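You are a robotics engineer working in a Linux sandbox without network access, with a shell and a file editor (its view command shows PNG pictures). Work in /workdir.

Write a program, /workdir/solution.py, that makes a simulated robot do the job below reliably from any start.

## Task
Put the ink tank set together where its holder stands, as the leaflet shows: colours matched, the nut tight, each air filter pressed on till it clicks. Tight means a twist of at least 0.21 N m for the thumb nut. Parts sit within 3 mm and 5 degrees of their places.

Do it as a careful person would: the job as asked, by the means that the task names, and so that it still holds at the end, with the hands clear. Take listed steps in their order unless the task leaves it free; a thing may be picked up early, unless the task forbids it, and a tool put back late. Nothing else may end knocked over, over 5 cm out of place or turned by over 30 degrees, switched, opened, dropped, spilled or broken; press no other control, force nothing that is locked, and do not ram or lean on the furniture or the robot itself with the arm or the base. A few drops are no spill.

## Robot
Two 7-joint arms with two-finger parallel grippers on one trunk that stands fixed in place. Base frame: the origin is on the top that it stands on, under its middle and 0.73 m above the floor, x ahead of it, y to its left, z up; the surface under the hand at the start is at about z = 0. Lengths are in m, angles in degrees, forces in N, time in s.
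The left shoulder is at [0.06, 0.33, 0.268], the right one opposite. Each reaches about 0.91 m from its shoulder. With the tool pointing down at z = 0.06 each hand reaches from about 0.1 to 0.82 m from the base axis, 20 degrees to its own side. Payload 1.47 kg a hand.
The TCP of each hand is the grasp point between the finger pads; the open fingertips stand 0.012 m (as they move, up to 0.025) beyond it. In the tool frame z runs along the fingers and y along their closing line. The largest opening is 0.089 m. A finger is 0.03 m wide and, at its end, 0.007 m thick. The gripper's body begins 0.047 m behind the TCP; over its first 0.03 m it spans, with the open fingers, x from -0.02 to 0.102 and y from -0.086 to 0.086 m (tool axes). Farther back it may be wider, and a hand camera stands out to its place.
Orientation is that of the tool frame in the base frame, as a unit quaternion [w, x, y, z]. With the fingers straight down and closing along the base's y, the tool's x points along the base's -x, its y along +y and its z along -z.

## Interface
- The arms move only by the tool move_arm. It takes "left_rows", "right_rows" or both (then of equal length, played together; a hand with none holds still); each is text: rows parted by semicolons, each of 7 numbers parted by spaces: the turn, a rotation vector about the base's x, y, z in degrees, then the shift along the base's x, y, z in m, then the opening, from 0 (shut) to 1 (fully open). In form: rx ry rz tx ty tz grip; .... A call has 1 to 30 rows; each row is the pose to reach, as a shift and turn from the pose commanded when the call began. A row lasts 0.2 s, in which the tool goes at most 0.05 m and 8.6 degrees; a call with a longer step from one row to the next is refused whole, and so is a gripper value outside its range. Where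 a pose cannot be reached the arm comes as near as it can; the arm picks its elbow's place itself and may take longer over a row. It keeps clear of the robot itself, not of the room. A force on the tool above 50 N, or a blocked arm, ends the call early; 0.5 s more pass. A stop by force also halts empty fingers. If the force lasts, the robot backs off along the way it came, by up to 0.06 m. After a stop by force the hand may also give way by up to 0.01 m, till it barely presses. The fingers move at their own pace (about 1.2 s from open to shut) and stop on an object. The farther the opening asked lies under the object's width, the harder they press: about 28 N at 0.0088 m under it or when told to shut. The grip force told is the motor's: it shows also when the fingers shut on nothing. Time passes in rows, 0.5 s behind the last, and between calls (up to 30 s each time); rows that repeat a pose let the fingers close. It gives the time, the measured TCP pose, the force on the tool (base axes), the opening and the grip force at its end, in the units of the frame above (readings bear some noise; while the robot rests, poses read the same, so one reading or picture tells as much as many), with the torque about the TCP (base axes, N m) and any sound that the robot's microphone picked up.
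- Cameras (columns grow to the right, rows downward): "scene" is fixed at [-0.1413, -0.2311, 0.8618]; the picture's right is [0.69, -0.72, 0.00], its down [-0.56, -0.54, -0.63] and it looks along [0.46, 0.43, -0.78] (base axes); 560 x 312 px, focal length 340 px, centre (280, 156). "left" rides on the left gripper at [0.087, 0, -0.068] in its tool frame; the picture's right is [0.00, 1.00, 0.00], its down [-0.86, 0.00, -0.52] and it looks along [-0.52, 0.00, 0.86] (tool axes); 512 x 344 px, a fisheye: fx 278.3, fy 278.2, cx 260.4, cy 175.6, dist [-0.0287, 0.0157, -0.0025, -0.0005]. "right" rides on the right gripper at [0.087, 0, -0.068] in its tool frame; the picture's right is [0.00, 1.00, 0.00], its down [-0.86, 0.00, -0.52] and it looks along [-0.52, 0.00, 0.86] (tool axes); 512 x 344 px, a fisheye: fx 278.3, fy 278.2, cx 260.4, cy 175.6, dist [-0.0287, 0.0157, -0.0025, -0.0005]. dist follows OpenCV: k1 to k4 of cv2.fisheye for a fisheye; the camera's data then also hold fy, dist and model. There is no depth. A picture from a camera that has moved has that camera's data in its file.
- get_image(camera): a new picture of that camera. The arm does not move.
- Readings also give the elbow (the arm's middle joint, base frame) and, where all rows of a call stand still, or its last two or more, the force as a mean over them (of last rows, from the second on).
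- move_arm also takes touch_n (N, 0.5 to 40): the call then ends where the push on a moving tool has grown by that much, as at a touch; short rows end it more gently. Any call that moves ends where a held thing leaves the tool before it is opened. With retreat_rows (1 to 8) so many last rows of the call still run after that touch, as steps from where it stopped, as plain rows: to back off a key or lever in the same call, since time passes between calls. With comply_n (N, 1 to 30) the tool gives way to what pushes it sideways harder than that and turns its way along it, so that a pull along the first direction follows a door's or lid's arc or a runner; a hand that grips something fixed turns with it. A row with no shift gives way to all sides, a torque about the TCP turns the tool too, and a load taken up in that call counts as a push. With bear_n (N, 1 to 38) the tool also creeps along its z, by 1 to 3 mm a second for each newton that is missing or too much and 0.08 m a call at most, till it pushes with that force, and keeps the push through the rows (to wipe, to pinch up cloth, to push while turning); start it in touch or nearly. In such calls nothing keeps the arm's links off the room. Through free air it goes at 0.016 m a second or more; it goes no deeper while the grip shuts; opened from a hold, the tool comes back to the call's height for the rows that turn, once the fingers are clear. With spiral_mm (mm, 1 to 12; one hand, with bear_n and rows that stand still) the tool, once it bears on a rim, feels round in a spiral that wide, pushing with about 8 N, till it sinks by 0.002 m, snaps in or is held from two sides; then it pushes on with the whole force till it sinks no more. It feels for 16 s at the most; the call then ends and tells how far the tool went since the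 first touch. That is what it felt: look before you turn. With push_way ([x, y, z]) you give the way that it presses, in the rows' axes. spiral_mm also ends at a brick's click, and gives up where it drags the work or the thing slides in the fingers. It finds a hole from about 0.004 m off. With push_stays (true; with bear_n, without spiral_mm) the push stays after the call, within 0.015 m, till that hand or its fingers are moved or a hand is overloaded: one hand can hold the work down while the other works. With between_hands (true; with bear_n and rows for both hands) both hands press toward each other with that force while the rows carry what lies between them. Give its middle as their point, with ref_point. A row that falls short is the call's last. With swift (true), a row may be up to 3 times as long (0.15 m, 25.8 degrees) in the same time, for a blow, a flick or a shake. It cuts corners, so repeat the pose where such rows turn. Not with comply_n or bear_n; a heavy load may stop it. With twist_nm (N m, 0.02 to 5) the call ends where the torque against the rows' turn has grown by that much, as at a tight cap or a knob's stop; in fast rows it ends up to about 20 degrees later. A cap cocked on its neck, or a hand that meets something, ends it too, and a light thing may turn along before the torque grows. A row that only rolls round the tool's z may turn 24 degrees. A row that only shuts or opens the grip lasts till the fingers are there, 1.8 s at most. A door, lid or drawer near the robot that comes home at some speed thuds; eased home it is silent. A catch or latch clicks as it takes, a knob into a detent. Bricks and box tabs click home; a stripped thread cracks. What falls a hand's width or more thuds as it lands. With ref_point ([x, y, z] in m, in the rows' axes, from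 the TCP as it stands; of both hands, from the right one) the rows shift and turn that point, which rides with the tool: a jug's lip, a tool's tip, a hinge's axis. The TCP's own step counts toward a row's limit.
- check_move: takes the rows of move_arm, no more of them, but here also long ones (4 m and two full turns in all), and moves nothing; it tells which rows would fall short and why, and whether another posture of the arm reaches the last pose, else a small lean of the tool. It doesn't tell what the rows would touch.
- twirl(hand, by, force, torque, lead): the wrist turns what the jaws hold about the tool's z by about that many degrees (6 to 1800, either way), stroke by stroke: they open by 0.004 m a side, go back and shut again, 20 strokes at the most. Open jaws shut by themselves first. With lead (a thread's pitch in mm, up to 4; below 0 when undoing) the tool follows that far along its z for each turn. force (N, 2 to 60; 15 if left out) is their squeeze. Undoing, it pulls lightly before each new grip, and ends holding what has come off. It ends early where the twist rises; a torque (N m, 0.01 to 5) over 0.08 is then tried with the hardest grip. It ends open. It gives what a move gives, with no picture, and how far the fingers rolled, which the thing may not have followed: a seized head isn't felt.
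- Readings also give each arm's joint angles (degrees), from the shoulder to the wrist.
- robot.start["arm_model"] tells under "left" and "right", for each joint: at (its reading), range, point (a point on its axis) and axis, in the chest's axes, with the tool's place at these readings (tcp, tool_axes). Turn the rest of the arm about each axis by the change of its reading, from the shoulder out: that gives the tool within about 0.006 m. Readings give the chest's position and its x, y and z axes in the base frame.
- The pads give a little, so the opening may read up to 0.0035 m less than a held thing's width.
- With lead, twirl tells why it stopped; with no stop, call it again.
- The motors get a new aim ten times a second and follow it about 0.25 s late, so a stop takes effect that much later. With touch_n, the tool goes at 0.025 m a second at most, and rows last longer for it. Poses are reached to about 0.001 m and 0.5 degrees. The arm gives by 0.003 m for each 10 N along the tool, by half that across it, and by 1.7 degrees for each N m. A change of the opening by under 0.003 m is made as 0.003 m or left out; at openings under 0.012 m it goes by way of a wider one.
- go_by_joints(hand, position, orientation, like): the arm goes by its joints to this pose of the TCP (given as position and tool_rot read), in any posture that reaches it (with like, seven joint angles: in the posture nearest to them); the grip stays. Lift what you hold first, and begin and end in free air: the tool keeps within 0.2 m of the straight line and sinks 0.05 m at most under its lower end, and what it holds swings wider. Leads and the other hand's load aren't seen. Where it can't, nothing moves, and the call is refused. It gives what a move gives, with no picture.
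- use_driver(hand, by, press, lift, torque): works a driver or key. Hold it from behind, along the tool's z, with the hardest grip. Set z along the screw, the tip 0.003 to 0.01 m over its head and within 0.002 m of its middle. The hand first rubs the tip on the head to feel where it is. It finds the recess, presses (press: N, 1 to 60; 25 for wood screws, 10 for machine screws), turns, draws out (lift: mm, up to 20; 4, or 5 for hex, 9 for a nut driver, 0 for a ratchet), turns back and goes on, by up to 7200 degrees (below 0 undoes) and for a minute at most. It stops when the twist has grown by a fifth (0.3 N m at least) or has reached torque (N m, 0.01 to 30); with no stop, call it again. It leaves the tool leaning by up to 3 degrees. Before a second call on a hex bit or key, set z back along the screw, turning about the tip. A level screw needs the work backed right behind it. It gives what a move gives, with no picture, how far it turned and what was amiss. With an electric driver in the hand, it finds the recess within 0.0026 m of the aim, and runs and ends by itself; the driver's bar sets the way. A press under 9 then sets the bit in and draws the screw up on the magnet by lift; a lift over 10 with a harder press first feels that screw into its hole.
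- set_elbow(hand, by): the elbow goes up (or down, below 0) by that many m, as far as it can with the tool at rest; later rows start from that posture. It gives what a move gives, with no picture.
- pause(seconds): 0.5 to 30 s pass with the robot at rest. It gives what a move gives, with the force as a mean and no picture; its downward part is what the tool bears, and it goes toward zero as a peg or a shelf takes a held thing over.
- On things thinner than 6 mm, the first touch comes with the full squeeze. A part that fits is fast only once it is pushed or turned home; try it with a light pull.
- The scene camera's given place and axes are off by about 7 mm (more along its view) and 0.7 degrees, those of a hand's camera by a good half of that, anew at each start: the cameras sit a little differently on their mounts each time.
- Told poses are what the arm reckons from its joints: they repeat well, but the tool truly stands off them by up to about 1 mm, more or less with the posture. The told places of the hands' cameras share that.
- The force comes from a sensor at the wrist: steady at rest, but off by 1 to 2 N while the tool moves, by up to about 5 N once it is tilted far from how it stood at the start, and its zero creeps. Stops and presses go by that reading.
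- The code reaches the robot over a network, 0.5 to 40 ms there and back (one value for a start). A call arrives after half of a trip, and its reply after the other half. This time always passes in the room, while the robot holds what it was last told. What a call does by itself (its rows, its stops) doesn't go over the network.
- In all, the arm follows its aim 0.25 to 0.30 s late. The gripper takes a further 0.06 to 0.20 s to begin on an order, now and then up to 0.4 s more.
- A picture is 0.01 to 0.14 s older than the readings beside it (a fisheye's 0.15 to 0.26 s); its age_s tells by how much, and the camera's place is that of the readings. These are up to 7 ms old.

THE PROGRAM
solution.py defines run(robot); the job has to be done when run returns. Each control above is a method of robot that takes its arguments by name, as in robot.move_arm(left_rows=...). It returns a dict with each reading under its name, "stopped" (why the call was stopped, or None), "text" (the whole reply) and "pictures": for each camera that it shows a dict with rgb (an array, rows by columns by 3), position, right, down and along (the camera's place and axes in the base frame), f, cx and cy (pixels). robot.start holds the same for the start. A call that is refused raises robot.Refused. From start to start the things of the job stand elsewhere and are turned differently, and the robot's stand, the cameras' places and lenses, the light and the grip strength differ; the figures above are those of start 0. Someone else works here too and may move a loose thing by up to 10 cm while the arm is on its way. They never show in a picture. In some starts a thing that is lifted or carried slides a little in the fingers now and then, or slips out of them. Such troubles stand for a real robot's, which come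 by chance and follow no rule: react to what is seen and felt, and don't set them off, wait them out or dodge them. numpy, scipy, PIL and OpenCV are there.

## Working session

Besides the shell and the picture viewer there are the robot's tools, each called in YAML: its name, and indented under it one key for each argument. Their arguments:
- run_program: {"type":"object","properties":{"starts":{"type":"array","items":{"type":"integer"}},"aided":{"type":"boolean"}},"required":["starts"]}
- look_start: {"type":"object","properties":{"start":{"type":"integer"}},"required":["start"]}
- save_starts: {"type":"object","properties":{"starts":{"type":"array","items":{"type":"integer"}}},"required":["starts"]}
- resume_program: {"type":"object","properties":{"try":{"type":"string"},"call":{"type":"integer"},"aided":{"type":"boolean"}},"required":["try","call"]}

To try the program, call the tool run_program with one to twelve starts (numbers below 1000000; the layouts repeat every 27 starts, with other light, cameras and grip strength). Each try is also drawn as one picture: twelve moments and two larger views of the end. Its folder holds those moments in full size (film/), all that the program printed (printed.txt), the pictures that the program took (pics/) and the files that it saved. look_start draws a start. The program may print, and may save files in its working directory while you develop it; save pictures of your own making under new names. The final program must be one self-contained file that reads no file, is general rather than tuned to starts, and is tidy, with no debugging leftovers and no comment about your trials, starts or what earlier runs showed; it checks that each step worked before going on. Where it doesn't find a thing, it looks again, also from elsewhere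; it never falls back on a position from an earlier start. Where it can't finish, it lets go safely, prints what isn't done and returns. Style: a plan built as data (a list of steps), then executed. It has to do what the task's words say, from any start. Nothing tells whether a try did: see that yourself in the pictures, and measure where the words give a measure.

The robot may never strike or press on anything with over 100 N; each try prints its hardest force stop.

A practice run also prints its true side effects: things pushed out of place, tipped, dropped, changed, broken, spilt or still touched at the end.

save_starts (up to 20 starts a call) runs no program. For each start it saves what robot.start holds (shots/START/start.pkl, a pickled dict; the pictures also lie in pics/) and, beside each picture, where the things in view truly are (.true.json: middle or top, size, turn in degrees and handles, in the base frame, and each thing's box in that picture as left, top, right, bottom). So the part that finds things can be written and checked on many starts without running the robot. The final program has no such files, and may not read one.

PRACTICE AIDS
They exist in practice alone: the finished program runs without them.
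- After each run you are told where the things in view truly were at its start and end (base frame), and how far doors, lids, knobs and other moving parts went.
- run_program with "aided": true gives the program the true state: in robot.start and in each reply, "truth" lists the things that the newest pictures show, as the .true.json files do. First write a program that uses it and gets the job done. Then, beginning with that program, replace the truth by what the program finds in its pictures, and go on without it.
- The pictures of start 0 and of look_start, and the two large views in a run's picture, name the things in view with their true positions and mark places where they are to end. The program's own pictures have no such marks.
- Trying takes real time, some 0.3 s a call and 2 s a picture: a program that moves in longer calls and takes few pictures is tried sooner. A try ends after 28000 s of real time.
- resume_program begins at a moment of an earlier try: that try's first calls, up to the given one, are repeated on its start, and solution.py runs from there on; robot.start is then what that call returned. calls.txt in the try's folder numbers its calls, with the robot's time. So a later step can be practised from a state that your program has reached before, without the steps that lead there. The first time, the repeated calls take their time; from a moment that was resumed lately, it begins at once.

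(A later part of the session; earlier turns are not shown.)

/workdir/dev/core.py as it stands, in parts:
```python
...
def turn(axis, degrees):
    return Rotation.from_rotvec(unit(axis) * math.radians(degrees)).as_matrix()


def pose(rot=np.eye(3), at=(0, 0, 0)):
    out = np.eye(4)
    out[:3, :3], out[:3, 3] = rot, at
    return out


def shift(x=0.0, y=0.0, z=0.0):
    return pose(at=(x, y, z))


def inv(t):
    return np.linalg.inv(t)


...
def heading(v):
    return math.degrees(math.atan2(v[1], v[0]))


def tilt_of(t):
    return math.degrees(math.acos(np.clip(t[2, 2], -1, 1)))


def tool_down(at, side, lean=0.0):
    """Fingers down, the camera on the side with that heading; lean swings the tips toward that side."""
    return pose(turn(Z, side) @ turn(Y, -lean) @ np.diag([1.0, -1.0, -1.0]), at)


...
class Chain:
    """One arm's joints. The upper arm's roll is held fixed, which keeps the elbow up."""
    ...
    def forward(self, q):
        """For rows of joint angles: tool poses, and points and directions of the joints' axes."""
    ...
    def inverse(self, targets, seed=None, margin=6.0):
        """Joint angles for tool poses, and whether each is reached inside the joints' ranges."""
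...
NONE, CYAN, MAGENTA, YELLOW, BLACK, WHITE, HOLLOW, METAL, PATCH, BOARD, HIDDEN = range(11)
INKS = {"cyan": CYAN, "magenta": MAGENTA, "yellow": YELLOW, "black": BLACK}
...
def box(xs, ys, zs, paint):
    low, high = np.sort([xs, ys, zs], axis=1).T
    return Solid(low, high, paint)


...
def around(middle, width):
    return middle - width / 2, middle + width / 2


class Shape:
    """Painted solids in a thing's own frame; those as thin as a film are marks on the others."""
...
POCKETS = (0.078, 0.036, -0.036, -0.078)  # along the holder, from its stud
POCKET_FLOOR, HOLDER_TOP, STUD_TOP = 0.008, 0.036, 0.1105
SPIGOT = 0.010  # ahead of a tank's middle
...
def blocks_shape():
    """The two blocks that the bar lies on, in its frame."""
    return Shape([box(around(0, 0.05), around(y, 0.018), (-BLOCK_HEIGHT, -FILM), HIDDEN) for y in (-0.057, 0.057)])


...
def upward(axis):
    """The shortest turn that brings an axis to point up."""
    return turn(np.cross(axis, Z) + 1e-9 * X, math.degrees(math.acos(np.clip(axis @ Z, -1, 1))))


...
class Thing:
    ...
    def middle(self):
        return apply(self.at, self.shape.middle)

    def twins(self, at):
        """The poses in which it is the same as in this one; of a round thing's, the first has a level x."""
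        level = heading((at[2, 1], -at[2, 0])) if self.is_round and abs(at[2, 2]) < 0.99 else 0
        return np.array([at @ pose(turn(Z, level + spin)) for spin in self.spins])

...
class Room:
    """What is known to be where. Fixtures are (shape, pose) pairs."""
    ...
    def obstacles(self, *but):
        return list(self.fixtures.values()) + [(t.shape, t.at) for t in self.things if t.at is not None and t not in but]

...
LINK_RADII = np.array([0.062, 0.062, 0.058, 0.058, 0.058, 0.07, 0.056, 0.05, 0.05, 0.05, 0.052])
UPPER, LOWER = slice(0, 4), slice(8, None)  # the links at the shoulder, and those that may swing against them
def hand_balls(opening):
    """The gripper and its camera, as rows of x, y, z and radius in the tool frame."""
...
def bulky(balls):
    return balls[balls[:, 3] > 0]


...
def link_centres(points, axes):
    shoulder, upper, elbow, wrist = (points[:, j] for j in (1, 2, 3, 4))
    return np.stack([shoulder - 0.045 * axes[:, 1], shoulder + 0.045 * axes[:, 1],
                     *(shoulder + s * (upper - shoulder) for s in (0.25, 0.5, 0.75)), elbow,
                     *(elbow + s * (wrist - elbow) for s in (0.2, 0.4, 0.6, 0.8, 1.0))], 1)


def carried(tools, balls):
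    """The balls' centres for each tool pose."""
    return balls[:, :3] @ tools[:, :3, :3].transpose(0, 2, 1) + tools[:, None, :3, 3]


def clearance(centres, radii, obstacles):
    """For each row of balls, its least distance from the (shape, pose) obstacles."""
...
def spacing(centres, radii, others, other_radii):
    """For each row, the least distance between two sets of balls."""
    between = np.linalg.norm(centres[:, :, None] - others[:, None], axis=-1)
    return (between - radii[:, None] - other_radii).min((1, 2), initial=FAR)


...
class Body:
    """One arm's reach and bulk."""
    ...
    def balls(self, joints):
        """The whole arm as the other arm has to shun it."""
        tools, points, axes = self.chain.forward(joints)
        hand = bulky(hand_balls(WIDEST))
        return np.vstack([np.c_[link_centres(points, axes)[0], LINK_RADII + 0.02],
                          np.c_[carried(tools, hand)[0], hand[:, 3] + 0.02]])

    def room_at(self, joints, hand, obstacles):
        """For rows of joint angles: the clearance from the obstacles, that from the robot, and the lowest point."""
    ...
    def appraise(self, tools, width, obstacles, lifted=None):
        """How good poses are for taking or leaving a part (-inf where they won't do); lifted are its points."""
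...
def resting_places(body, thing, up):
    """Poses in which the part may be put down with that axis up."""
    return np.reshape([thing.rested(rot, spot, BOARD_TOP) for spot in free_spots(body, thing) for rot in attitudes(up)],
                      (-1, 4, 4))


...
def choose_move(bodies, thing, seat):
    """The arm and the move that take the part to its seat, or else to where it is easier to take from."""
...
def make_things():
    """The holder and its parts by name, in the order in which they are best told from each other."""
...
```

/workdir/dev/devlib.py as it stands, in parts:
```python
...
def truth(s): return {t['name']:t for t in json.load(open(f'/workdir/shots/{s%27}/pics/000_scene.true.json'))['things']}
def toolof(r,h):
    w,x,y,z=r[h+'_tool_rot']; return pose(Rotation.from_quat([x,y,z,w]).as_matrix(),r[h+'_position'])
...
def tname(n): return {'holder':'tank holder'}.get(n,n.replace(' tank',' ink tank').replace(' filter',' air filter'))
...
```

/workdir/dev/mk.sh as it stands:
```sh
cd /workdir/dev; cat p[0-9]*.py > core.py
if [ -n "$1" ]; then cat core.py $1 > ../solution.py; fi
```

```bash
cd /workdir/dev; cat > t_plan.py <<'E'
import sys,time; sys.path.insert(0,'/workdir/dev')
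from devlib import *
def seats():
    S={}
    for n,y in zip(INKS,POCKETS): S[n+' tank']=shift(SPIGOT,y,POCKET_FLOOR); S[n+' filter']=shift(0,y,0.1005)
    S['clamp bar']=shift(0,0,.088); S['thumb nut']=shift(0,0,.098); return S
ORDER=[n+' tank' for n in INKS]+['clamp bar','thumb nut']+[n+' filter' for n in INKS]
KNOWN={(0,'black tank'):(73,Y),(4,'cyan filter'):(-177,Y),(7,'yellow filter'):(16,Y),(8,'thumb nut'):(180,Y),(11,'black tank'):(153,-X),(13,'yellow filter'):(86,Y),(14,'magenta tank'):(-126,-Y),(16,'black tank'):(132,-Y),(17,'magenta tank'):(-171,-X),(24,'black tank'):(148,Y)}
def world(s,flip=0):
    st=pickle.load(open(f'/workdir/shots/{s}/start.pkl','rb')); T=truth(s)
    th=make_things(); room=Room([(.06,.33,.268),(.06,-.33,.268)]); room.things=list(th.values())
    b=T['blue project board']; at=shift(*b['centre'][:2],0); xs,ys=np.array([-.17,.17]),np.array([-.37,.37])
    room.board=Shape([box(xs,ys,(-.01,.009),BOARD)]),at; room.ground.append((Shape([box(xs*1.012,ys*1.006,(-.1,.009),BOARD)]),at))
    room.fixtures['leaflet']=Shape([box((-0.005, 0.03), around(0, 0.56), (-0.01, 0.34), HIDDEN)]), at @ pose(turn(Y, 35), (xs[1] + 0.008, 0, 0))
    for n,t in th.items():
        tr=T.get(tname(n))
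        if tr is None: print('no truth',n); continue
        off=np.array([0.002,0,.055] if n=='holder' else [0,0,.05] if 'tank' in n else [0,0,.005] if 'bar' in n else [0,0,.014] if 'nut' in n else [0,0,.0105])
        R=turn(Z,tr['yaw']+90)
        if tr['tilt']>150: R=upward(-Z)
        elif tr['tilt']>45:
            h,up=KNOWN.get((s,n),(tr['yaw']+flip,Y)); R=upward(up); R=turn(Z,h-heading(R[:,2]))@R
        elif tr['tilt']>5: R=turn(Y,-tr['tilt'])@R
        t.at=pose(R,tr['centre']-R@off)
    room.fixtures['blocks']=blocks_shape(),th['clamp bar'].at.copy()
    bodies=[Body(st,h,room) for h in('left','right')]
    for a,b in (bodies,bodies[::-1]): a.neighbour=b.balls(b.chain.inverse(b.parking)[0])
    return st,th,room,bodies
if __name__=='__main__':
  for a in sys.argv[1:]:
    s,flip=(int(a[:-1]),180) if a[-1]=='f' else (int(a),0)
    st,th,room,bodies=world(s,flip); S=seats(); out=[]; t0=time.time()
    for n in ORDER:
        t=th[n]
        if t.at is None: continue
        seat=th['holder'].at@S[n]
        for k in range(4):
            t1=time.time(); r=choose_move(bodies,t,seat)
            if r is None: out.append('\n   NONE %s %s'%(n,t.middle)); break
            k,m=r; B=bodies[k]
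            places=t.twins(seat) if m.up is None else resting_places(B,t,m.up)
            mm=B.appraise(places@inv(m.held),m.width,room.obstacles(t)); P=places[mm.argmax()]
            if k or m.up is not None or m.merit<8.5 or mm.max()<6:
                out.append('\n   %s %s at %s merit %.1f/%.1f w %.3f tilt %.0f/%.0f %s t %.1f'%('LR'[k],n,t.middle.round(3),m.merit,mm.max(),m.width,180-tilt_of(m.take),180-tilt_of(P@inv(m.held)),'' if m.up is None else 'stage %s %s'%(m.up,P[:2,3].round(2)),time.time()-t1))
            t.at=P
            if m.up is None: break
        t.at=seat
    print(a,'t %.0f'%(time.time()-t0),''.join(out),flush=True)
E
sh mk.sh; export OMP_NUM_THREADS=1 OPENBLAS_NUM_THREADS=1; (python3 t_plan.py 0 1 2 3 4 5 5f 6 6f 7 8 9 10 11 12 13 > /tmp/o1 2>&1 & python3 t_plan.py 14 15 16 17 18 18f 19 19f 20 21 22 23 23f 24 25 26 > /tmp/o2 2>&1; wait); cat /tmp/o1 /tmp/o2
```

```text
0 t 4 
   L black tank at [0.305 0.611 0.017] merit 10.0/9.4 w 0.050 tilt 30/60 stage [0. 0. 1.] [0.41 0.08] t 3.3
1 t 11 
   L magenta tank at [0.154 0.391 0.05 ] merit 9.4/9.7 w 0.034 tilt 50/50 stage [0. 0. 1.] [0.4  0.38] t 4.4
   L yellow filter at [0.113 0.151 0.009] merit 9.5/9.9 w 0.021 tilt 30/30 stage [0. 0. 1.] [0.39 0.52] t 5.8
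2 t 16 
   L magenta tank at [0.225 0.404 0.059] merit 9.9/10.0 w 0.034 tilt 30/30 stage [0. 0. 1.] [0.4 0.4] t 5.8
   L black tank at [0.137 0.408 0.05 ] merit 9.6/9.8 w 0.034 tilt 40/40 stage [0. 0. 1.] [0.4 0.5] t 5.9
   L cyan filter at [ 0.17  -0.109  0.009] merit 9.8/10.1 w 0.021 tilt 20/20 stage [0. 0. 1.] [0.39 0.52] t 2.8
3 t 9 
   L black tank at [0.222 0.378 0.059] merit 9.9/10.0 w 0.034 tilt 30/30 stage [0. 0. 1.] [0.4 0.5] t 6.7
   L clamp bar at [ 0.232 -0.065  0.026] merit 6.7/8.8 w 0.028 tilt 0/0  t 1.6
4 t 5 
   L cyan filter at [ 0.291 -0.209  0.01 ] merit 7.8/10.2 w 0.021 tilt 15/0 stage [0. 1. 0.] [0.4  0.51] t 2.5
   L cyan filter at [0.395 0.515 0.019] merit 7.2/9.8 w 0.021 tilt 70/20 stage [0. 0. 1.] [0.39 0.52] t 1.0
5 t 16 
   L black tank at [0.154 0.461 0.05 ] merit 9.8/10.0 w 0.050 tilt 30/30 stage [0. 0. 1.] [0.4 0.5] t 6.5
   L thumb nut at [0.127 0.171 0.014] merit 9.8/10.0 w 0.030 tilt 30/30 stage [0. 0. 1.] [0.39 0.52] t 4.3
   L black filter at [ 0.343 -0.217  0.01 ] merit 7.5/10.2 w 0.021 tilt 18/10 stage [0. 1. 0.] [0.39 0.52] t 3.4
   L black filter at [0.395 0.515 0.019] merit 6.1/8.8 w 0.021 tilt 60/30 stage [0. 0. 1.] [0.39 0.52] t 0.9
5f t 16 
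   L black tank at [0.154 0.461 0.05 ] merit 9.8/10.0 w 0.050 tilt 30/30 stage [0. 0. 1.] [0.4 0.5] t 6.2
   L thumb nut at [0.127 0.171 0.014] merit 9.8/10.0 w 0.030 tilt 30/30 stage [0. 0. 1.] [0.39 0.52] t 4.0
   L black filter at [ 0.339 -0.217  0.01 ] merit 7.5/10.2 w 0.021 tilt 18/10 stage [0. 1. 0.] [0.39 0.52] t 3.4
   L black filter at [0.395 0.515 0.019] merit 6.1/8.8 w 0.021 tilt 60/30 stage [0. 0. 1.] [0.39 0.52] t 0.9
6 t 28 
   L magenta tank at [0.137 0.474 0.05 ] merit 9.8/10.0 w 0.034 tilt 30/30 stage [0. 0. 1.] [0.42 0.22] t 6.6
   L black tank at [0.189 0.366 0.059] merit 9.6/10.0 w 0.050 tilt 30/30 stage [0. 0. 1.] [0.4 0.5] t 6.7
   L thumb nut at [0.119 0.154 0.014] merit 9.9/10.0 w 0.030 tilt 30/30 stage [0. 0. 1.] [0.39 0.52] t 4.1
   L cyan filter at [ 0.278 -0.254  0.01 ] merit 10.2/10.2 w 0.021 tilt 0/0 stage [0. 1. 0.] [0.39 0.52] t 2.5
   L cyan filter at [0.395 0.515 0.019] merit 10.2/10.2 w 0.021 tilt 0/0 stage [0. 1. 0.] [0.39 0.52] t 2.5
   L cyan filter at [0.395 0.515 0.019] merit 10.2/10.2 w 0.021 tilt 0/0 stage [0. 1. 0.] [0.39 0.52] t 2.5
   L cyan filter at [0.395 0.515 0.019] merit 10.2/10.2 w 0.021 tilt 0/0 stage [0. 1. 0.] [0.39 0.52] t 2.4
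   L yellow filter at [0.128 0.094 0.009] merit 8.2/8.6 w 0.021 tilt 0/0  t 0.2
6f t 22 
   L magenta tank at [0.137 0.474 0.05 ] merit 9.8/10.0 w 0.034 tilt 30/30 stage [0. 0. 1.] [0.42 0.22] t 6.5
   L black tank at [0.189 0.366 0.059] merit 9.6/10.0 w 0.050 tilt 30/30 stage [0. 0. 1.] [0.4 0.5] t 6.8
   L thumb nut at [0.119 0.154 0.014] merit 9.9/10.0 w 0.030 tilt 30/30 stage [0. 0. 1.] [0.39 0.52] t 3.9
   L cyan filter at [ 0.28  -0.256  0.01 ] merit 10.2/10.2 w 0.021 tilt 0/0 stage [0. 1. 0.] [0.4  0.51] t 2.3
   L cyan filter at [0.395 0.515 0.019] merit 7.2/9.8 w 0.021 tilt 70/20 stage [0. 0. 1.] [0.39 0.52] t 1.0
   L yellow filter at [0.128 0.094 0.009] merit 8.2/8.6 w 0.021 tilt 0/0  t 0.2
7 t 21 
   L black tank at [0.186 0.492 0.059] merit 10.0/10.0 w 0.034 tilt 30/30 stage [0. 0. 1.] [0.4 0.5] t 5.6
   L magenta filter at [0.336 0.164 0.018] merit 10.1/10.2 w 0.021 tilt 10/10 stage [0. 0. 1.] [0.39 0.52] t 4.5
   L yellow filter at [ 0.131 -0.062  0.01 ] merit 9.7/10.2 w 0.021 tilt 0/0 stage [0. 1. 0.] [0.39 0.52] t 2.4
   L yellow filter at [0.395 0.515 0.019] merit 10.2/10.2 w 0.021 tilt 0/0 stage [0. 1. 0.] [0.39 0.52] t 2.6
   L yellow filter at [0.395 0.515 0.019] merit 10.2/10.2 w 0.021 tilt 0/0 stage [0. 1. 0.] [0.39 0.52] t 2.5
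   L yellow filter at [0.395 0.515 0.019] merit 10.2/10.2 w 0.021 tilt 0/0 stage [0. 1. 0.] [0.39 0.52] t 2.5
8 t 8 
   L thumb nut at [ 0.166 -0.054  0.015] merit 10.2/10.2 w 0.030 tilt 10/10 stage [0. 1. 0.] [0.39 0.53] t 1.4
   L thumb nut at [0.395 0.515 0.024] merit 9.2/9.8 w 0.030 tilt 50/40 stage [0. 0. 1.] [0.39 0.52] t 1.2
   L yellow filter at [ 0.124 -0.008  0.009] merit 9.6/9.9 w 0.021 tilt 30/30 stage [0. 0. 1.] [0.39 0.52] t 3.8
9 t 4 
   L magenta tank at [0.204 0.517 0.059] merit 8.3/8.6 w 0.050 tilt 0/0  t 0.1
   R thumb nut at [0.127 0.108 0.014] merit 10.2/10.2 w 0.030 tilt 0/0  t 0.2
   L yellow filter at [ 0.175 -0.005  0.009] merit 9.2/10.1 w 0.021 tilt 20/20 stage [0. 0. 1.] [0.39 0.52] t 2.5
10 t 13 
   L black tank at [0.229 0.41  0.059] merit 9.9/10.0 w 0.034 tilt 30/30 stage [0. 0. 1.] [0.4 0.5] t 5.8
   L thumb nut at [0.102 0.123 0.014] merit 9.7/10.0 w 0.030 tilt 30/30 stage [0. 0. 1.] [0.39 0.52] t 3.8
   L yellow filter at [ 0.174 -0.07   0.009] merit 9.5/10.2 w 0.021 tilt 0/0 stage [0. 0. 1.] [0.39 0.52] t 2.7
11 t 11 
   L magenta tank at [0.201 0.438 0.059] merit 9.9/10.0 w 0.034 tilt 30/30 stage [0. 0. 1.] [0.42 0.19] t 6.2
   L black tank at [0.114 0.563 0.025] merit 9.8/9.7 w 0.034 tilt 40/50 stage [0. 0. 1.] [0.4 0.5] t 3.3
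no truth holder
Traceback (most recent call last):
  File "/workdir/dev/t_plan.py", line 36, in <module>
    seat=th['holder'].at@S[n]
         ~~~~~~~~~~~~~~~^~~~~
ValueError: matmul: Input operand 0 does not have enough dimensions (has 0, gufunc core with signature (n?,k),(k,m?)->(n?,m?) requires 1)
14 t 24 
   L magenta tank at [0.12  0.462 0.017] merit 9.7/10.0 w 0.050 tilt 30/30 stage [-0. -1. -0.] [0.43 0.15] t 4.1
   L magenta tank at [0.415 0.195 0.026] merit 10.0/9.5 w 0.050 tilt 30/60 stage [0. 0. 1.] [0.23 0.5 ] t 3.1
   L magenta tank at [0.235 0.495 0.059] merit 8.5/8.6 w 0.050 tilt 0/0  t 0.0
   L black tank at [0.161 0.369 0.05 ] merit 9.6/9.8 w 0.050 tilt 40/40 stage [0. 0. 1.] [0.4 0.5] t 6.6
   L yellow filter at [0.19  0.188 0.018] merit 7.7/9.8 w 0.021 tilt 40/40 stage [0. 0. 1.] [0.39 0.52] t 8.8
15 t 10 
   L black tank at [0.168 0.428 0.056] merit 9.7/9.8 w 0.034 tilt 27/40 stage [0. 0. 1.] [0.4 0.5] t 6.5
   L thumb nut at [0.104 0.026 0.014] merit 9.6/10.0 w 0.030 tilt 30/30 stage [0. 0. 1.] [0.39 0.52] t 2.7
   R yellow filter at [0.108 0.108 0.009] merit 9.7/8.9 w 0.021 tilt 0/0  t 0.2
16 t 12 
   L black tank at [0.274 0.605 0.017] merit 10.0/9.5 w 0.050 tilt 30/60 stage [0. 0. 1.] [0.41 0.02] t 3.5
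   L thumb nut at [0.062 0.172 0.014] merit 9.7/10.0 w 0.030 tilt 30/30 stage [0. 0. 1.] [0.39 0.52] t 4.0
   L yellow filter at [ 0.17  -0.056  0.009] merit 9.8/10.2 w 0.021 tilt 10/10 stage [0. 0. 1.] [0.39 0.52] t 3.0
17 t 53 
   L cyan tank at [0.351 0.264 0.059] merit 10.2/10.2 w 0.050 tilt 10/10 stage [0. 0. 1.] [0.37 0.09] t 6.3
   L cyan tank at [0.365 0.095 0.059] merit 10.2/10.2 w 0.050 tilt 0/0 stage [0. 0. 1.] [0.37 0.09] t 6.0
   L cyan tank at [0.365 0.095 0.059] merit 10.2/10.2 w 0.050 tilt 0/0 stage [0. 0. 1.] [0.37 0.09] t 5.7
   L cyan tank at [0.365 0.095 0.059] merit 10.2/10.2 w 0.050 tilt 0/0 stage [0. 0. 1.] [0.37 0.09] t 5.6
   L magenta tank at [0.065 0.439 0.025] merit 3.7/9.8 w 0.034 tilt 50/40 stage [0. 0. 1.] [0.37 0.1 ] t 2.9
   R magenta tank at [0.365 0.095 0.059] merit 10.2/9.0 w 0.050 tilt 0/0  t 0.1
   L cyan filter at [ 0.095 -0.122  0.009] merit 10.2/10.2 w 0.021 tilt 0/0 stage [0. 0. 1.] [0.36 0.52] t 5.1
   L cyan filter at [0.365 0.515 0.018] merit 10.2/10.2 w 0.021 tilt 0/0 stage [0. 0. 1.] [0.36 0.52] t 4.7
   L cyan filter at [0.365 0.515 0.018] merit 10.2/10.2 w 0.021 tilt 0/0 stage [0. 0. 1.] [0.36 0.52] t 4.7
   L cyan filter at [0.365 0.515 0.018] merit 10.2/10.2 w 0.021 tilt 0/0 stage [0. 0. 1.] [0.36 0.52] t 4.8
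   L yellow filter at [0.096 0.194 0.009] merit 9.1/9.9 w 0.021 tilt 30/30 stage [0. 0. 1.] [0.36 0.52] t 5.8
18 t 22 
   L magenta tank at [0.124 0.47  0.017] merit 6.7/10.0 w 0.050 tilt 30/30 stage [0. 1. 0.] [0.38 0.08] t 3.4
   L magenta tank at [0.415 0.115 0.026] merit 10.0/9.4 w 0.050 tilt 30/60 stage [0. 0. 1.] [ 0.39 -0.  ] t 3.1
   L black tank at [0.255 0.457 0.059] merit 8.2/10.1 w 0.050 tilt 0/0  t 0.1
   L clamp bar at [ 0.232 -0.065  0.026] merit 8.0/8.0 w 0.028 tilt 0/0  t 0.2
   L cyan filter at [ 0.285 -0.208  0.01 ] merit 8.3/10.2 w 0.021 tilt 15/0 stage [0. 1. 0.] [0.39 0.52] t 1.4
   L cyan filter at [0.395 0.515 0.019] merit 10.2/10.2 w 0.021 tilt 0/0 stage [0. 1. 0.] [0.39 0.52] t 2.3
   L cyan filter at [0.395 0.515 0.019] merit 10.2/10.2 w 0.021 tilt 0/0 stage [0. 1. 0.] [0.39 0.52] t 2.4
   L cyan filter at [0.395 0.515 0.019] merit 10.2/10.2 w 0.021 tilt 0/0 stage [0. 1. 0.] [0.39 0.52] t 2.3
   L yellow filter at [0.077 0.027 0.009] merit 7.8/10.0 w 0.021 tilt 30/30 stage [0. 0. 1.] [0.39 0.52] t 6.5
18f t 17 
   L magenta tank at [0.124 0.47  0.017] merit 6.8/10.0 w 0.050 tilt 30/30 stage [0. 1. 0.] [0.42 0.16] t 3.7
   L magenta tank at [0.415 0.115 0.026] merit 10.0/9.4 w 0.050 tilt 30/60 stage [0. 0. 1.] [ 0.39 -0.  ] t 3.1
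   L black tank at [0.255 0.457 0.059] merit 8.2/10.1 w 0.050 tilt 0/0  t 0.1
   L clamp bar at [ 0.232 -0.065  0.026] merit 8.0/8.0 w 0.028 tilt 0/0  t 0.2
   L cyan filter at [ 0.289 -0.208  0.01 ] merit 8.3/10.2 w 0.021 tilt 15/0 stage [0. 1. 0.] [0.4  0.51] t 1.5
   L cyan filter at [0.395 0.515 0.019] merit 7.2/9.8 w 0.021 tilt 70/20 stage [0. 0. 1.] [0.39 0.52] t 1.0
   L yellow filter at [0.077 0.027 0.009] merit 7.8/10.0 w 0.021 tilt 30/30 stage [0. 0. 1.] [0.39 0.52] t 6.7
19 t 16 
   L magenta tank at [0.217 0.363 0.059] merit 9.8/10.0 w 0.050 tilt 30/30 stage [0. 0. 1.] [0.42 0.24] t 6.7
   L black tank at [0.203 0.523 0.059] merit 8.5/10.1 w 0.050 tilt 0/0  t 0.1
   L thumb nut at [0.172 0.278 0.014] merit 5.9/9.8 w 0.030 tilt 40/40 stage [0. 0. 1.] [0.39 0.52] t 5.8
   L cyan filter at [ 0.283 -0.217  0.01 ] merit 6.7/10.2 w 0.021 tilt 18/10 stage [0. 1. 0.] [0.39 0.52] t 1.9
   L cyan filter at [0.395 0.515 0.019] merit 6.1/8.8 w 0.021 tilt 60/30 stage [0. 0. 1.] [0.39 0.52] t 0.9
19f t 16 
   L magenta tank at [0.217 0.363 0.059] merit 9.8/10.0 w 0.050 tilt 30/30 stage [0. 0. 1.] [0.42 0.24] t 6.5
   L black tank at [0.203 0.523 0.059] merit 8.5/10.1 w 0.050 tilt 0/0  t 0.1
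   L thumb nut at [0.172 0.278 0.014] merit 5.9/9.8 w 0.030 tilt 40/40 stage [0. 0. 1.] [0.39 0.52] t 5.5
   L cyan filter at [ 0.279 -0.217  0.01 ] merit 6.7/10.2 w 0.021 tilt 18/10 stage [0. 1. 0.] [0.39 0.52] t 2.0
   L cyan filter at [0.395 0.515 0.019] merit 6.1/8.8 w 0.021 tilt 60/30 stage [0. 0. 1.] [0.39 0.52] t 0.9
20 t 12 
   L black tank at [0.19  0.52  0.059] merit 8.1/10.1 w 0.050 tilt 0/0  t 0.1
   L thumb nut at [0.088 0.168 0.014] merit 9.8/10.0 w 0.030 tilt 30/30 stage [0. 0. 1.] [0.39 0.52] t 3.9
   L cyan filter at [ 0.174 -0.12   0.009] merit 9.5/10.2 w 0.021 tilt 0/0 stage [0. 0. 1.] [0.39 0.52] t 2.5
   L yellow filter at [0.191 0.109 0.018] merit 6.4/9.6 w 0.021 tilt 0/0  t 4.9
21 t 10 
   L magenta tank at [0.19  0.417 0.059] merit 9.3/9.7 w 0.050 tilt 50/50 stage [0. 0. 1.] [0.42 0.19] t 4.4
   L yellow filter at [0.273 0.033 0.018] merit 10.1/10.2 w 0.021 tilt 10/10 stage [0. 0. 1.] [0.39 0.52] t 4.5
22 t 10 
   L black tank at [0.151 0.389 0.05 ] merit 9.6/9.8 w 0.050 tilt 40/40 stage [0. 0. 1.] [0.4 0.5] t 6.2
   L thumb nut at [0.187 0.232 0.022] merit 8.4/9.7 w 0.030 tilt 50/50 stage [0. 0. 1.] [0.42 0.09] t 3.2
   L cyan filter at [ 0.136 -0.154  0.009] merit 8.2/8.4 w 0.021 tilt 0/0  t 0.2
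   L yellow filter at [0.289 0.042 0.018] merit 8.2/9.6 w 0.021 tilt 0/0  t 0.1
23 t 18 
   L magenta tank at [0.204 0.471 0.059] merit 10.0/10.0 w 0.034 tilt 30/30 stage [0. 0. 1.] [0.4  0.44] t 5.3
   L yellow tank at [0.398 0.609 0.017] merit 9.7/9.7 w 0.050 tilt 40/50 stage [0. 0. 1.] [0.4 0.5] t 2.8
   L black tank at [0.109 0.432 0.05 ] merit 9.5/9.8 w 0.034 tilt 40/40 stage [0. 0. 1.] [0.4 0.5] t 6.0
   L cyan filter at [ 0.174 -0.128  0.009] merit 9.5/10.2 w 0.021 tilt 10/10 stage [0. 0. 1.] [0.39 0.52] t 2.5
23f t 18 
   L magenta tank at [0.204 0.471 0.059] merit 10.0/10.0 w 0.034 tilt 30/30 stage [0. 0. 1.] [0.4  0.44] t 5.3
   L yellow tank at [0.398 0.609 0.017] merit 9.8/9.4 w 0.050 tilt 30/60 stage [0. 0. 1.] [0.4 0.5] t 2.7
   L black tank at [0.109 0.432 0.05 ] merit 9.5/9.8 w 0.034 tilt 40/40 stage [0. 0. 1.] [0.4 0.5] t 6.0
   L cyan filter at [ 0.174 -0.128  0.009] merit 9.5/10.2 w 0.021 tilt 10/10 stage [0. 0. 1.] [0.39 0.52] t 2.5
24 t 17 
   L magenta tank at [0.239 0.412 0.059] merit 10.0/10.0 w 0.050 tilt 30/30 stage [0. 0. 1.] [0.42 0.19] t 6.1
   L black tank at [0.118 0.481 0.017] merit 9.3/9.7 w 0.050 tilt 40/50 stage [0. 0. 1.] [0.4 0.5] t 3.2
   L thumb nut at [0.127 0.181 0.014] merit 9.8/10.0 w 0.030 tilt 30/30 stage [0. 0. 1.] [0.39 0.52] t 3.9
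   L yellow filter at [ 0.174 -0.027  0.009] merit 9.5/10.2 w 0.021 tilt 10/10 stage [0. 0. 1.] [0.39 0.52] t 2.5
25 t 11 
   L black tank at [0.204 0.374 0.059] merit 9.8/10.0 w 0.034 tilt 30/30 stage [0. 0. 1.] [0.4 0.5] t 6.1
   L thumb nut at [0.133 0.188 0.014] merit 9.7/10.0 w 0.030 tilt 30/30 stage [0. 0. 1.] [0.39 0.52] t 3.8
26 t 13 
   L magenta tank at [0.229 0.388 0.059] merit 9.8/10.0 w 0.034 tilt 30/30 stage [0. 0. 1.] [0.42 0.26] t 6.1
   L yellow filter at [0.149 0.19  0.009] merit 9.4/9.9 w 0.021 tilt 30/30 stage [0. 0. 1.] [0.39 0.52] t 5.8
```

```bash
cd /workdir/dev; cat > t_dbg.py <<'E'
from t_plan import *
st,th,room,bodies=world(17)
for t in th.values():
    if t.name!='holder': t.at=None
for name,xy,z,w in (('tank17',(.22,.253),.09,.05),('filter17',(.21,.253),.135,.021),('tank',(.239,.412),.085,.05),('nut17',(.21,.175),.15,.03)):
  for k,B in enumerate(bodies):
    for side in (90,-90):
        line=''
        for lift in (0,.09,.18):
            T=tool_down([*xy,z+lift],side); q,ok=B.chain.inverse(T); hand=bulky(hand_balls(w+.012))
            things,own,low=B.room_at(q,hand,[])
            tools,points,axes=B.chain.forward(q); links=link_centres(points,axes); c=np.concatenate([links[:,2:],carried(tools,hand)],1); r=np.r_[LINK_RADII[2:],hand[:,3]]
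            line+=' | ok %d q %s mast %.3f feet %.3f self %.3f nb %.3f'%(ok[0],q[0,[1,3,5,6]].round(0),clearance(c,r,room.robot[2:])[0],clearance(c[:,6:],r[6:],room.robot[:2])[0],spacing(c[:,6:],r[6:],links[:,UPPER],LINK_RADII[UPPER])[0],spacing(c,r,B.neighbour[None,:,:3],B.neighbour[:,3])[0]) if lift!=.09 else ''
        print(name,'LR'[k],side,line)
E
python3 t_dbg.py; grep -n "check_move" -r /workdir/dev/e*.py | head; ls /workdir/runs/005_start0 /workdir/runs/004_start0 /workdir/runs/003_start0
```

```text
tank17 L 90  | ok 0 q [-60. 183.  57. 116.] mast 0.050 feet 0.050 self -0.020 nb 0.050 | ok 1 q [-64. 155.  90. 116.] mast 0.050 feet 0.050 self 0.050 nb 0.050
tank17 L -90  | ok 0 q [-60. 183.  57. -64.] mast 0.050 feet 0.050 self -0.020 nb 0.050 | ok 1 q [-64. 155.  90. -64.] mast 0.050 feet 0.050 self 0.050 nb 0.050
tank17 R 90  | ok 1 q [ 34.  93.  53. -15.] mast 0.050 feet 0.050 self 0.050 nb 0.009 | ok 1 q [ 26.  75.  79. -15.] mast 0.050 feet 0.050 self 0.050 nb 0.005
tank17 R -90  | ok 1 q [ 34.  93.  53. 165.] mast 0.050 feet 0.050 self 0.050 nb 0.009 | ok 1 q [ 26.  75.  79. 165.] mast 0.050 feet 0.050 self 0.050 nb 0.005
filter17 L 90  | ok 0 q [-70. 179.  71. 117.] mast 0.050 feet 0.050 self -0.003 nb 0.050 | ok 1 q [-64. 147.  97. 117.] mast 0.050 feet 0.050 self 0.050 nb 0.050
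filter17 L -90  | ok 0 q [-70. 178.  71. -63.] mast 0.050 feet 0.050 self -0.002 nb 0.050 | ok 1 q [-64. 147.  97. -63.] mast 0.050 feet 0.050 self 0.050 nb 0.050
filter17 R 90  | ok 1 q [ 30.  91.  59. -14.] mast 0.050 feet 0.050 self 0.050 nb -0.007 | ok 1 q [ 27.  67.  87. -14.] mast 0.050 feet 0.050 self 0.050 nb 0.030
filter17 R -90  | ok 1 q [ 30.  91.  59. 166.] mast 0.050 feet 0.050 self 0.050 nb -0.007 | ok 1 q [ 27.  67.  87. 166.] mast 0.050 feet 0.050 self 0.050 nb 0.030
tank L 90  | ok 0 q [-49. 180.  49.  65.] mast 0.050 feet 0.050 self -0.010 nb 0.050 | ok 1 q [-60. 154.  86.  65.] mast 0.050 feet 0.050 self 0.050 nb 0.050
tank L -90  | ok 0 q [ -49.  180.   49. -115.] mast 0.050 feet 0.050 self -0.010 nb 0.050 | ok 1 q [ -60.  154.   86. -115.] mast 0.050 feet 0.050 self 0.050 nb 0.050
tank R 90  | ok 0 q [ 69.  33.  77. -14.] mast 0.050 feet 0.050 self 0.050 nb -0.009 | ok 0 q [ 62.  20.  93. -14.] mast 0.050 feet 0.050 self 0.050 nb -0.017
tank R -90  | ok 0 q [ 69.  33.  77. 166.] mast 0.050 feet 0.050 self 0.050 nb -0.009 | ok 0 q [ 62.  20.  93. 166.] mast 0.050 feet 0.050 self 0.050 nb -0.017
nut17 L 90  | ok 1 q [-52. 170.  62. 136.] mast 0.050 feet 0.050 self 0.028 nb 0.050 | ok 1 q [-52. 141.  92. 136.] mast 0.050 feet 0.050 self 0.050 nb 0.050
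nut17 L -90  | ok 1 q [-52. 170.  62. -44.] mast 0.050 feet 0.050 self 0.028 nb 0.050 | ok 1 q [-52. 141.  92. -44.] mast 0.050 feet 0.050 self 0.050 nb 0.050
nut17 R 90  | ok 1 q [ 15. 111.  54. -17.] mast 0.050 feet 0.050 self 0.050 nb 0.026 | ok 1 q [ 10.  88.  82. -17.] mast 0.050 feet 0.050 self 0.050 nb 0.050
nut17 R -90  | ok 1 q [ 15. 111.  54. 163.] mast 0.050 feet 0.050 self 0.050 nb 0.041 | ok 1 q [ 10.  88.  82. 163.] mast 0.050 feet 0.050 self 0.050 nb 0.050
/workdir/dev/e3.py:35:            o=robot.check_move(left_rows=' '.join('%.4f'%v for v in [*rv,*d,0.7]))
/workdir/runs/003_start0:
calls.txt
film
film.png
pics
printed.txt
solution.py

/workdir/runs/004_start0:
calls.txt
film
film.png
log.pkl
pics
printed.txt
solution.py

/workdir/runs/005_start0:
calls.txt
film
film.png
log.pkl
pics
printed.txt
solution.py
```

```bash
cd /workdir/dev; python3 - <<'E'
from t_plan import *
st=pickle.load(open('/workdir/shots/3/start.pkl','rb')); ch=Chain(st,'left'); print(ch.low,ch.high)
L=pickle.load(open('/workdir/runs/007_start3/log.pkl','rb'))
for e in L:
    if e['cam']=='left': r=e['read']; print(e['tag'],np.round(r['left_position'],3),r['left_joint angles'],ch.inverse(toolof(r,'left'))[0][0].round(0))
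E
grep -n -A6 "^pre black ink" /workdir/runs/007_start3/log.txt | cut -c1-330; cat /workdir/runs/005_start0/printed.txt | cut -c1-260 | head -50
```

```text
[-175. -116. -175.   -3. -175.  -95. -175.] [175. 118. 175. 181. 175. 178. 175.]
cal [0.265 0.175 0.18 ] [34.6, -42.2, 2.3, 160.4, 1.8, 61.7, 125.3] [ 37. -42.   0. 160.   0.  62. 127.]
cal [0.264 0.175 0.18 ] [50.8, -61.8, 0.6, 175.0, -23.7, 53.2, 63.2] [ 51. -62.   0. 175. -24.  53.  64.]
cal [0.265 0.174 0.18 ] [37.1, -42.1, 0.2, 160.4, 0.0, 61.7, -52.8] [ 37. -42.   0. 160.  -0.  62. -52.]
cal [0.265 0.175 0.18 ] [36.7, -42.2, 0.3, 160.4, 0.3, 61.6, -133.0] [  37.  -42.    0.  160.    0.   62. -133.]
pre cyan ink tank [0.423 0.219 0.164] [17.2, -12.7, -0.1, 141.6, -0.3, 50.6, -81.0] [ 17. -13.   0. 142.  -0.  51. -81.]
hover cyan [0.27  0.253 0.128] [20.7, -46.8, -1.0, 171.7, -0.5, 55.1, -69.4] [ 20. -47.   0. 172.   1.  55. -70.]
after cyan [0.27  0.253 0.142] [21.0, -48.4, -0.8, 170.0, -1.0, 58.5, -69.1] [ 20. -48.   0. 170.  -0.  58. -70.]
pre magenta ink tank [0.266 0.497 0.164] [-37.3, -38.6, -1.5, 161.3, -1.3, 57.1, -37.1] [-39. -39.   0. 161.  -0.  57. -38.]
hover magenta [0.271 0.211 0.128] [29.6, -40.7, -0.1, 168.6, -0.1, 52.1, -60.3] [ 29. -41.   0. 169.   0.  52. -60.]
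after magenta [0.271 0.21  0.141] [29.8, -42.2, -0.2, 167.1, -0.1, 55.3, -60.1] [ 30. -42.   0. 167.   0.  55. -60.]
pre yellow ink tank [0.393 0.456 0.164] [-21.0, -17.1, 0.2, 145.6, 0.0, 51.6, 13.0] [-21. -17.   0. 146.  -0.  52.  13.]
hover yellow [0.271 0.139 0.128] [41.3, -28.9, 0.9, 161.4, 0.7, 47.7, -48.2] [ 42. -29.   0. 161.   0.  48. -48.]
after yellow [0.271 0.139 0.142] [41.3, -30.6, 0.4, 160.2, 1.2, 50.6, -48.9] [ 42. -31.   0. 160.   1.  51. -49.]
pre black ink tank [0.222 0.379 0.164] [-17.9, -70.1, 1.0, 173.9, 1.1, 76.2, 83.9] [-17. -70.   0. 174.   0.  76.  85.]
hover black [0.271 0.098 0.128] [44.0, -22.0, 4.1, 156.3, 1.6, 45.7, 136.7] [ 48. -22.   0. 156.  -0.  46. 138.]
after black [0.27  0.098 0.141] [43.1, -23.7, 5.0, 155.2, 2.3, 48.8, 136.1] [ 48. -24.   0. 155.  -0.  49. 138.]
35:pre black ink tank [0.2226 0.3776 0.0085] 11.665641222607366 0.8990322674906119
36-at t 101.8 [0.2228 0.3782 0.0829] F [0.0, -0.3, -0.1] M [0.05, 0.01, 0.0] op 0.0704 0.0 {'stopped': None} []
37-shut t 103.9 [0.2225 0.3782 0.0831] F [-0.2, -0.3, 0.3] M [0.07, 0.0, -0.01] op 0.0499 27.2 {'stopped': None} []
38-lifted t 106.9 [0.2224 0.3777 0.2232] F [0.0, -0.3, -1.3] M [0.05, 0.0, -0.01] op 0.0499 27.4 {'stopped': None} []
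39- inhand shift [-0.1292  0.2351 -0.6114] rot [ 0.0657 -0.497  -0.0396] 0.6316607058882714
40- holder [-0.2973  0.1086  0.0555] -0.021108591188823946 0.8816271272022278
41-over t 112.1 [0.2702 0.0974 0.1233] F [0.0, -0.1, -1.4] M [0.03, 0.01, 0.0] op 0.0499 27.3 {'stopped': None} []
right [ True] t 3.5 [ 0.41   -0.3299  0.3   ] [0.4098, -0.3302, 0.3001] [  0.  -25.2   0.  129.3   0.   75.8  -0. ] [-0.9, -25.3, 0.6, 129.4, 0.5, 75.7, -0.3] None
clock: 3.5
left_position: [0.4224, 0.3359, 0.2778]
left_tool_rot: [0.0, -0.002, 1.0, 0.0]
left_ft_force: [0.0, 0.0, -0.1]
left_wrist_torque: [0.0, 0.01, 0.01]
left_opening: 0.0888
left_grip_force: 0.1
left_joint angles: [61.5, -37.9, -48.8, 129.1, -28.0, 79.4, -154.8]
left_elbow: [0.0219, 0.483, 0.5199]
right_position: [0.4098, -0.3302, 0.3001]
right_tool_rot: [-0.002, 1.0, -0.002, 0.001]
right_ft_force: [0.1, 0.0, 0.1]
right_wrist_torque: [0.0, 0.0, 0.02]
right_opening: 0.0888
right_grip_force: 0.1
right_joint angles: [-0.9, -25.3, 0.6, 129.4, 0.5, 75.7, -0.3]
right_elbow: [-0.0182, -0.3278, 0.5549]
chest position: [-0.0, 0.0001, 0.2679]
chest axes: [[1.0, -0.0001, 0.0], [0.0001, 1.0, 0.0], [0.0, 0.0, 1.0]]
left [ True] t 7.2 [0.4464 0.4336 0.3   ] [0.4463, 0.4337, 0.3005] [-15.  -21.7   0.  128.7  -0.   65.1   0. ] [-14.3, -21.8, -0.6, 128.7, -0.2, 65.0, 0.3] None
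left [ True] t 9.8 [0.4237 0.1201 0.3   ] [0.4232, 0.1188, 0.3] [ 30.  -17.8   0.  125.3  -0.   64.5   0. ] [29.1, -17.9, 0.9, 125.4, 0.2, 64.3, -0.1] None
left [ True] t 12.2 [0.24   0.0183 0.3   ] [0.2397, 0.0183, 0.2997] [ 60.  -29.9   0.  135.   -0.   66.9   0. ] [60.0, -29.9, 0.0, 135.0, 0.1, 66.9, -0.1] None
left [ True] t 16.2 [0.4464 0.4336 0.3   ] [0.4463, 0.4336, 0.2998] [-15.  -21.7   0.  128.7  -0.   65.1   0. ] [-14.4, -21.8, -0.7, 128.8, 0.0, 65.0, -0.1] None
left [ True] t 19.7 [0.2206 0.6745 0.3   ] [0.2211, 0.6744, 0.3] [-65.  -25.8   0.  131.9  -0.   65.9   0. ] [-65.0, -25.7, 0.0, 131.9, 0.2, 65.8, -0.1] None
right [ True] t 22.6 [ 0.4547 -0.1863  0.3   ] [0.4545, -0.1865, 0.2998] [ 20.  -17.8   0.  125.3   0.   64.5  -0. ] [20.7, -17.9, -0.7, 125.4, -0.1, 64.4, 0.1] None
right [ True] t 25.6 [0.3685 0.0378 0.3   ] [0.3697, 0.037, 0.3] [ 50.   -6.2   0.  114.    0.   64.2  -0. ] [46.7, -6.0, 2.9, 113.8, 0.6, 64.4, -0.5] None
right [ True] t 28.6 [0.1687 0.0758 0.3   ] [0.1698, 0.0755, 0.2997] [ 75.  -17.8   0.  125.3   0.   64.5  -0. ] [72.2, -17.7, 2.4, 125.2, 0.8, 64.6, -0.9] None
right [ True] t 32.5 [ 0.41   -0.3299  0.3   ] [0.4107, -0.33, 0.2998] [  0.  -25.2   0.  129.3   0.   75.8  -0. ] [0.1, -25.0, -0.1, 129.2, 0.0, 75.8, 0.0] None
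left [ True] t 34.4 [0.06   0.6301 0.2   ] [0.0608, 0.6308, 0.2006] [-90.  -32.6   0.  151.3  -0.   61.3   0. ] [-87.7, -32.4, -2.0, 151.0, -1.2, 61.5, 1.0] None
0 0 0.22 [[-90. -33.   0. 178.  -0.  35.   0.]] every row is in reach
0 0 0.19 [[-90. -45.   0. 184.  -0.  42.   0.]] every row is in reach
0 0 0.16 [[-90. -63.   0. 189.  -0.  54.   0.]] left hand would fall short: row 1 (row 1: joint 4 at its end (1 is at the shoulder); short by 0.008 m and 0.0 degrees; another posture of the arm reaches the last pose)
0 0 0.13 [[-90. -96.   0. 196.   0.  80.   0.]] left hand would fall short: row 1 (row 1: joint 2, 4 at its end (1 is at the shoulder); short by 0.031 m and 0.0 degrees; another posture of the arm reaches the last pose)
0 0 0.1 [[ -90. -138.    0.  200.    0.  118.    0.]] left hand would fall short: row 1 (row 1: joint 2, 4 at its end (1 is at the shoulder); short by 0.056 m and 0.0 degrees; no clear posture reaches the last pose from here; it does with the tool turned by [-
left [ True] t 37.6 [0.06   0.6301 0.2   ] [0.06, 0.63, 0.2005] [-90.  -32.6   0.  151.3  -0.   61.4 -90. ] [-86.5, -32.8, -3.2, 151.3, -2.0, 61.3, -88.2] None
0 90 0.22 [[-90. -33.   0. 178.  -0.  35. -90.]] every row is in reach
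0 90 0.19 [[-90. -45.   0. 184.  -0.  42. -90.]] every row is in reach
0 90 0.16 [[-90. -63.   0. 190.  -0.  54. -90.]] left hand would fall short: row 1 (row 1: joint 4 at its end (1 is at the shoulder); short by 0.008 m and 0.0 degrees; another posture of the arm reaches the last pose)
0 90 0.13 [[-90. -96.   0. 196.   0.  80. -90.]] left hand would fall short: row 1 (row 1: joint 2, 4 at its end (1 is at the shoulder); short by 0.031 m and 0.0 degrees; no clear posture reaches the last pose from here; it does with the tool turned by [-21.0,
0 90 0.1 [[ -90. -138.    0.  200.    0.  118.  -90.]] left hand would fall short: row 1 (row 1: the arm would meet the robot's body; short by 0.064 m and 0.0 degrees; no clear posture reaches the last pose from here)
left [ True] t 40.1 [0.06   0.6301 0.2   ] [0.06, 0.6305, 0.2005] [-90.  -18.8   0.  138.8   0.   75.    0. ] [-90.4, -18.7, 0.3, 138.7, 0.2, 75.1, 0.0] None
-15 0 0.22 [[-90. -18.   0. 165.   0.  48.   0.]] every row is in reach
-15 0 0.19 [[-90. -25.   0. 171.   0.  50.   0.]] every row is in reach
-15 0 0.16 [[-90. -34.   0. 176.   0.  53.   0.]] every row is in reach
-15 0 0.13 [[-90. -46.   0. 182.   0.  59.   0.]] every row is in reach
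-15 0 0.1 [[-90. -62.   0. 187.   0.  70.   0.]] every row is in reach
left [ True] t 42.6 [0.06   0.6301 0.2   ] [0.0601, 0.63, 0.1997] [-90.  -18.8   0.  138.8   0.   75.  -90. ] [-85.9, -18.8, -3.9, 138.8, -1.0, 75.0, -88.9] None
-15 90 0.22 [[-90. -18.   0. 165.   0.  48. -90.]] every row is in reach
-15 90 0.19 [[-90. -26.   0. 171.   0.  50. -90.]] every row is in reach
```

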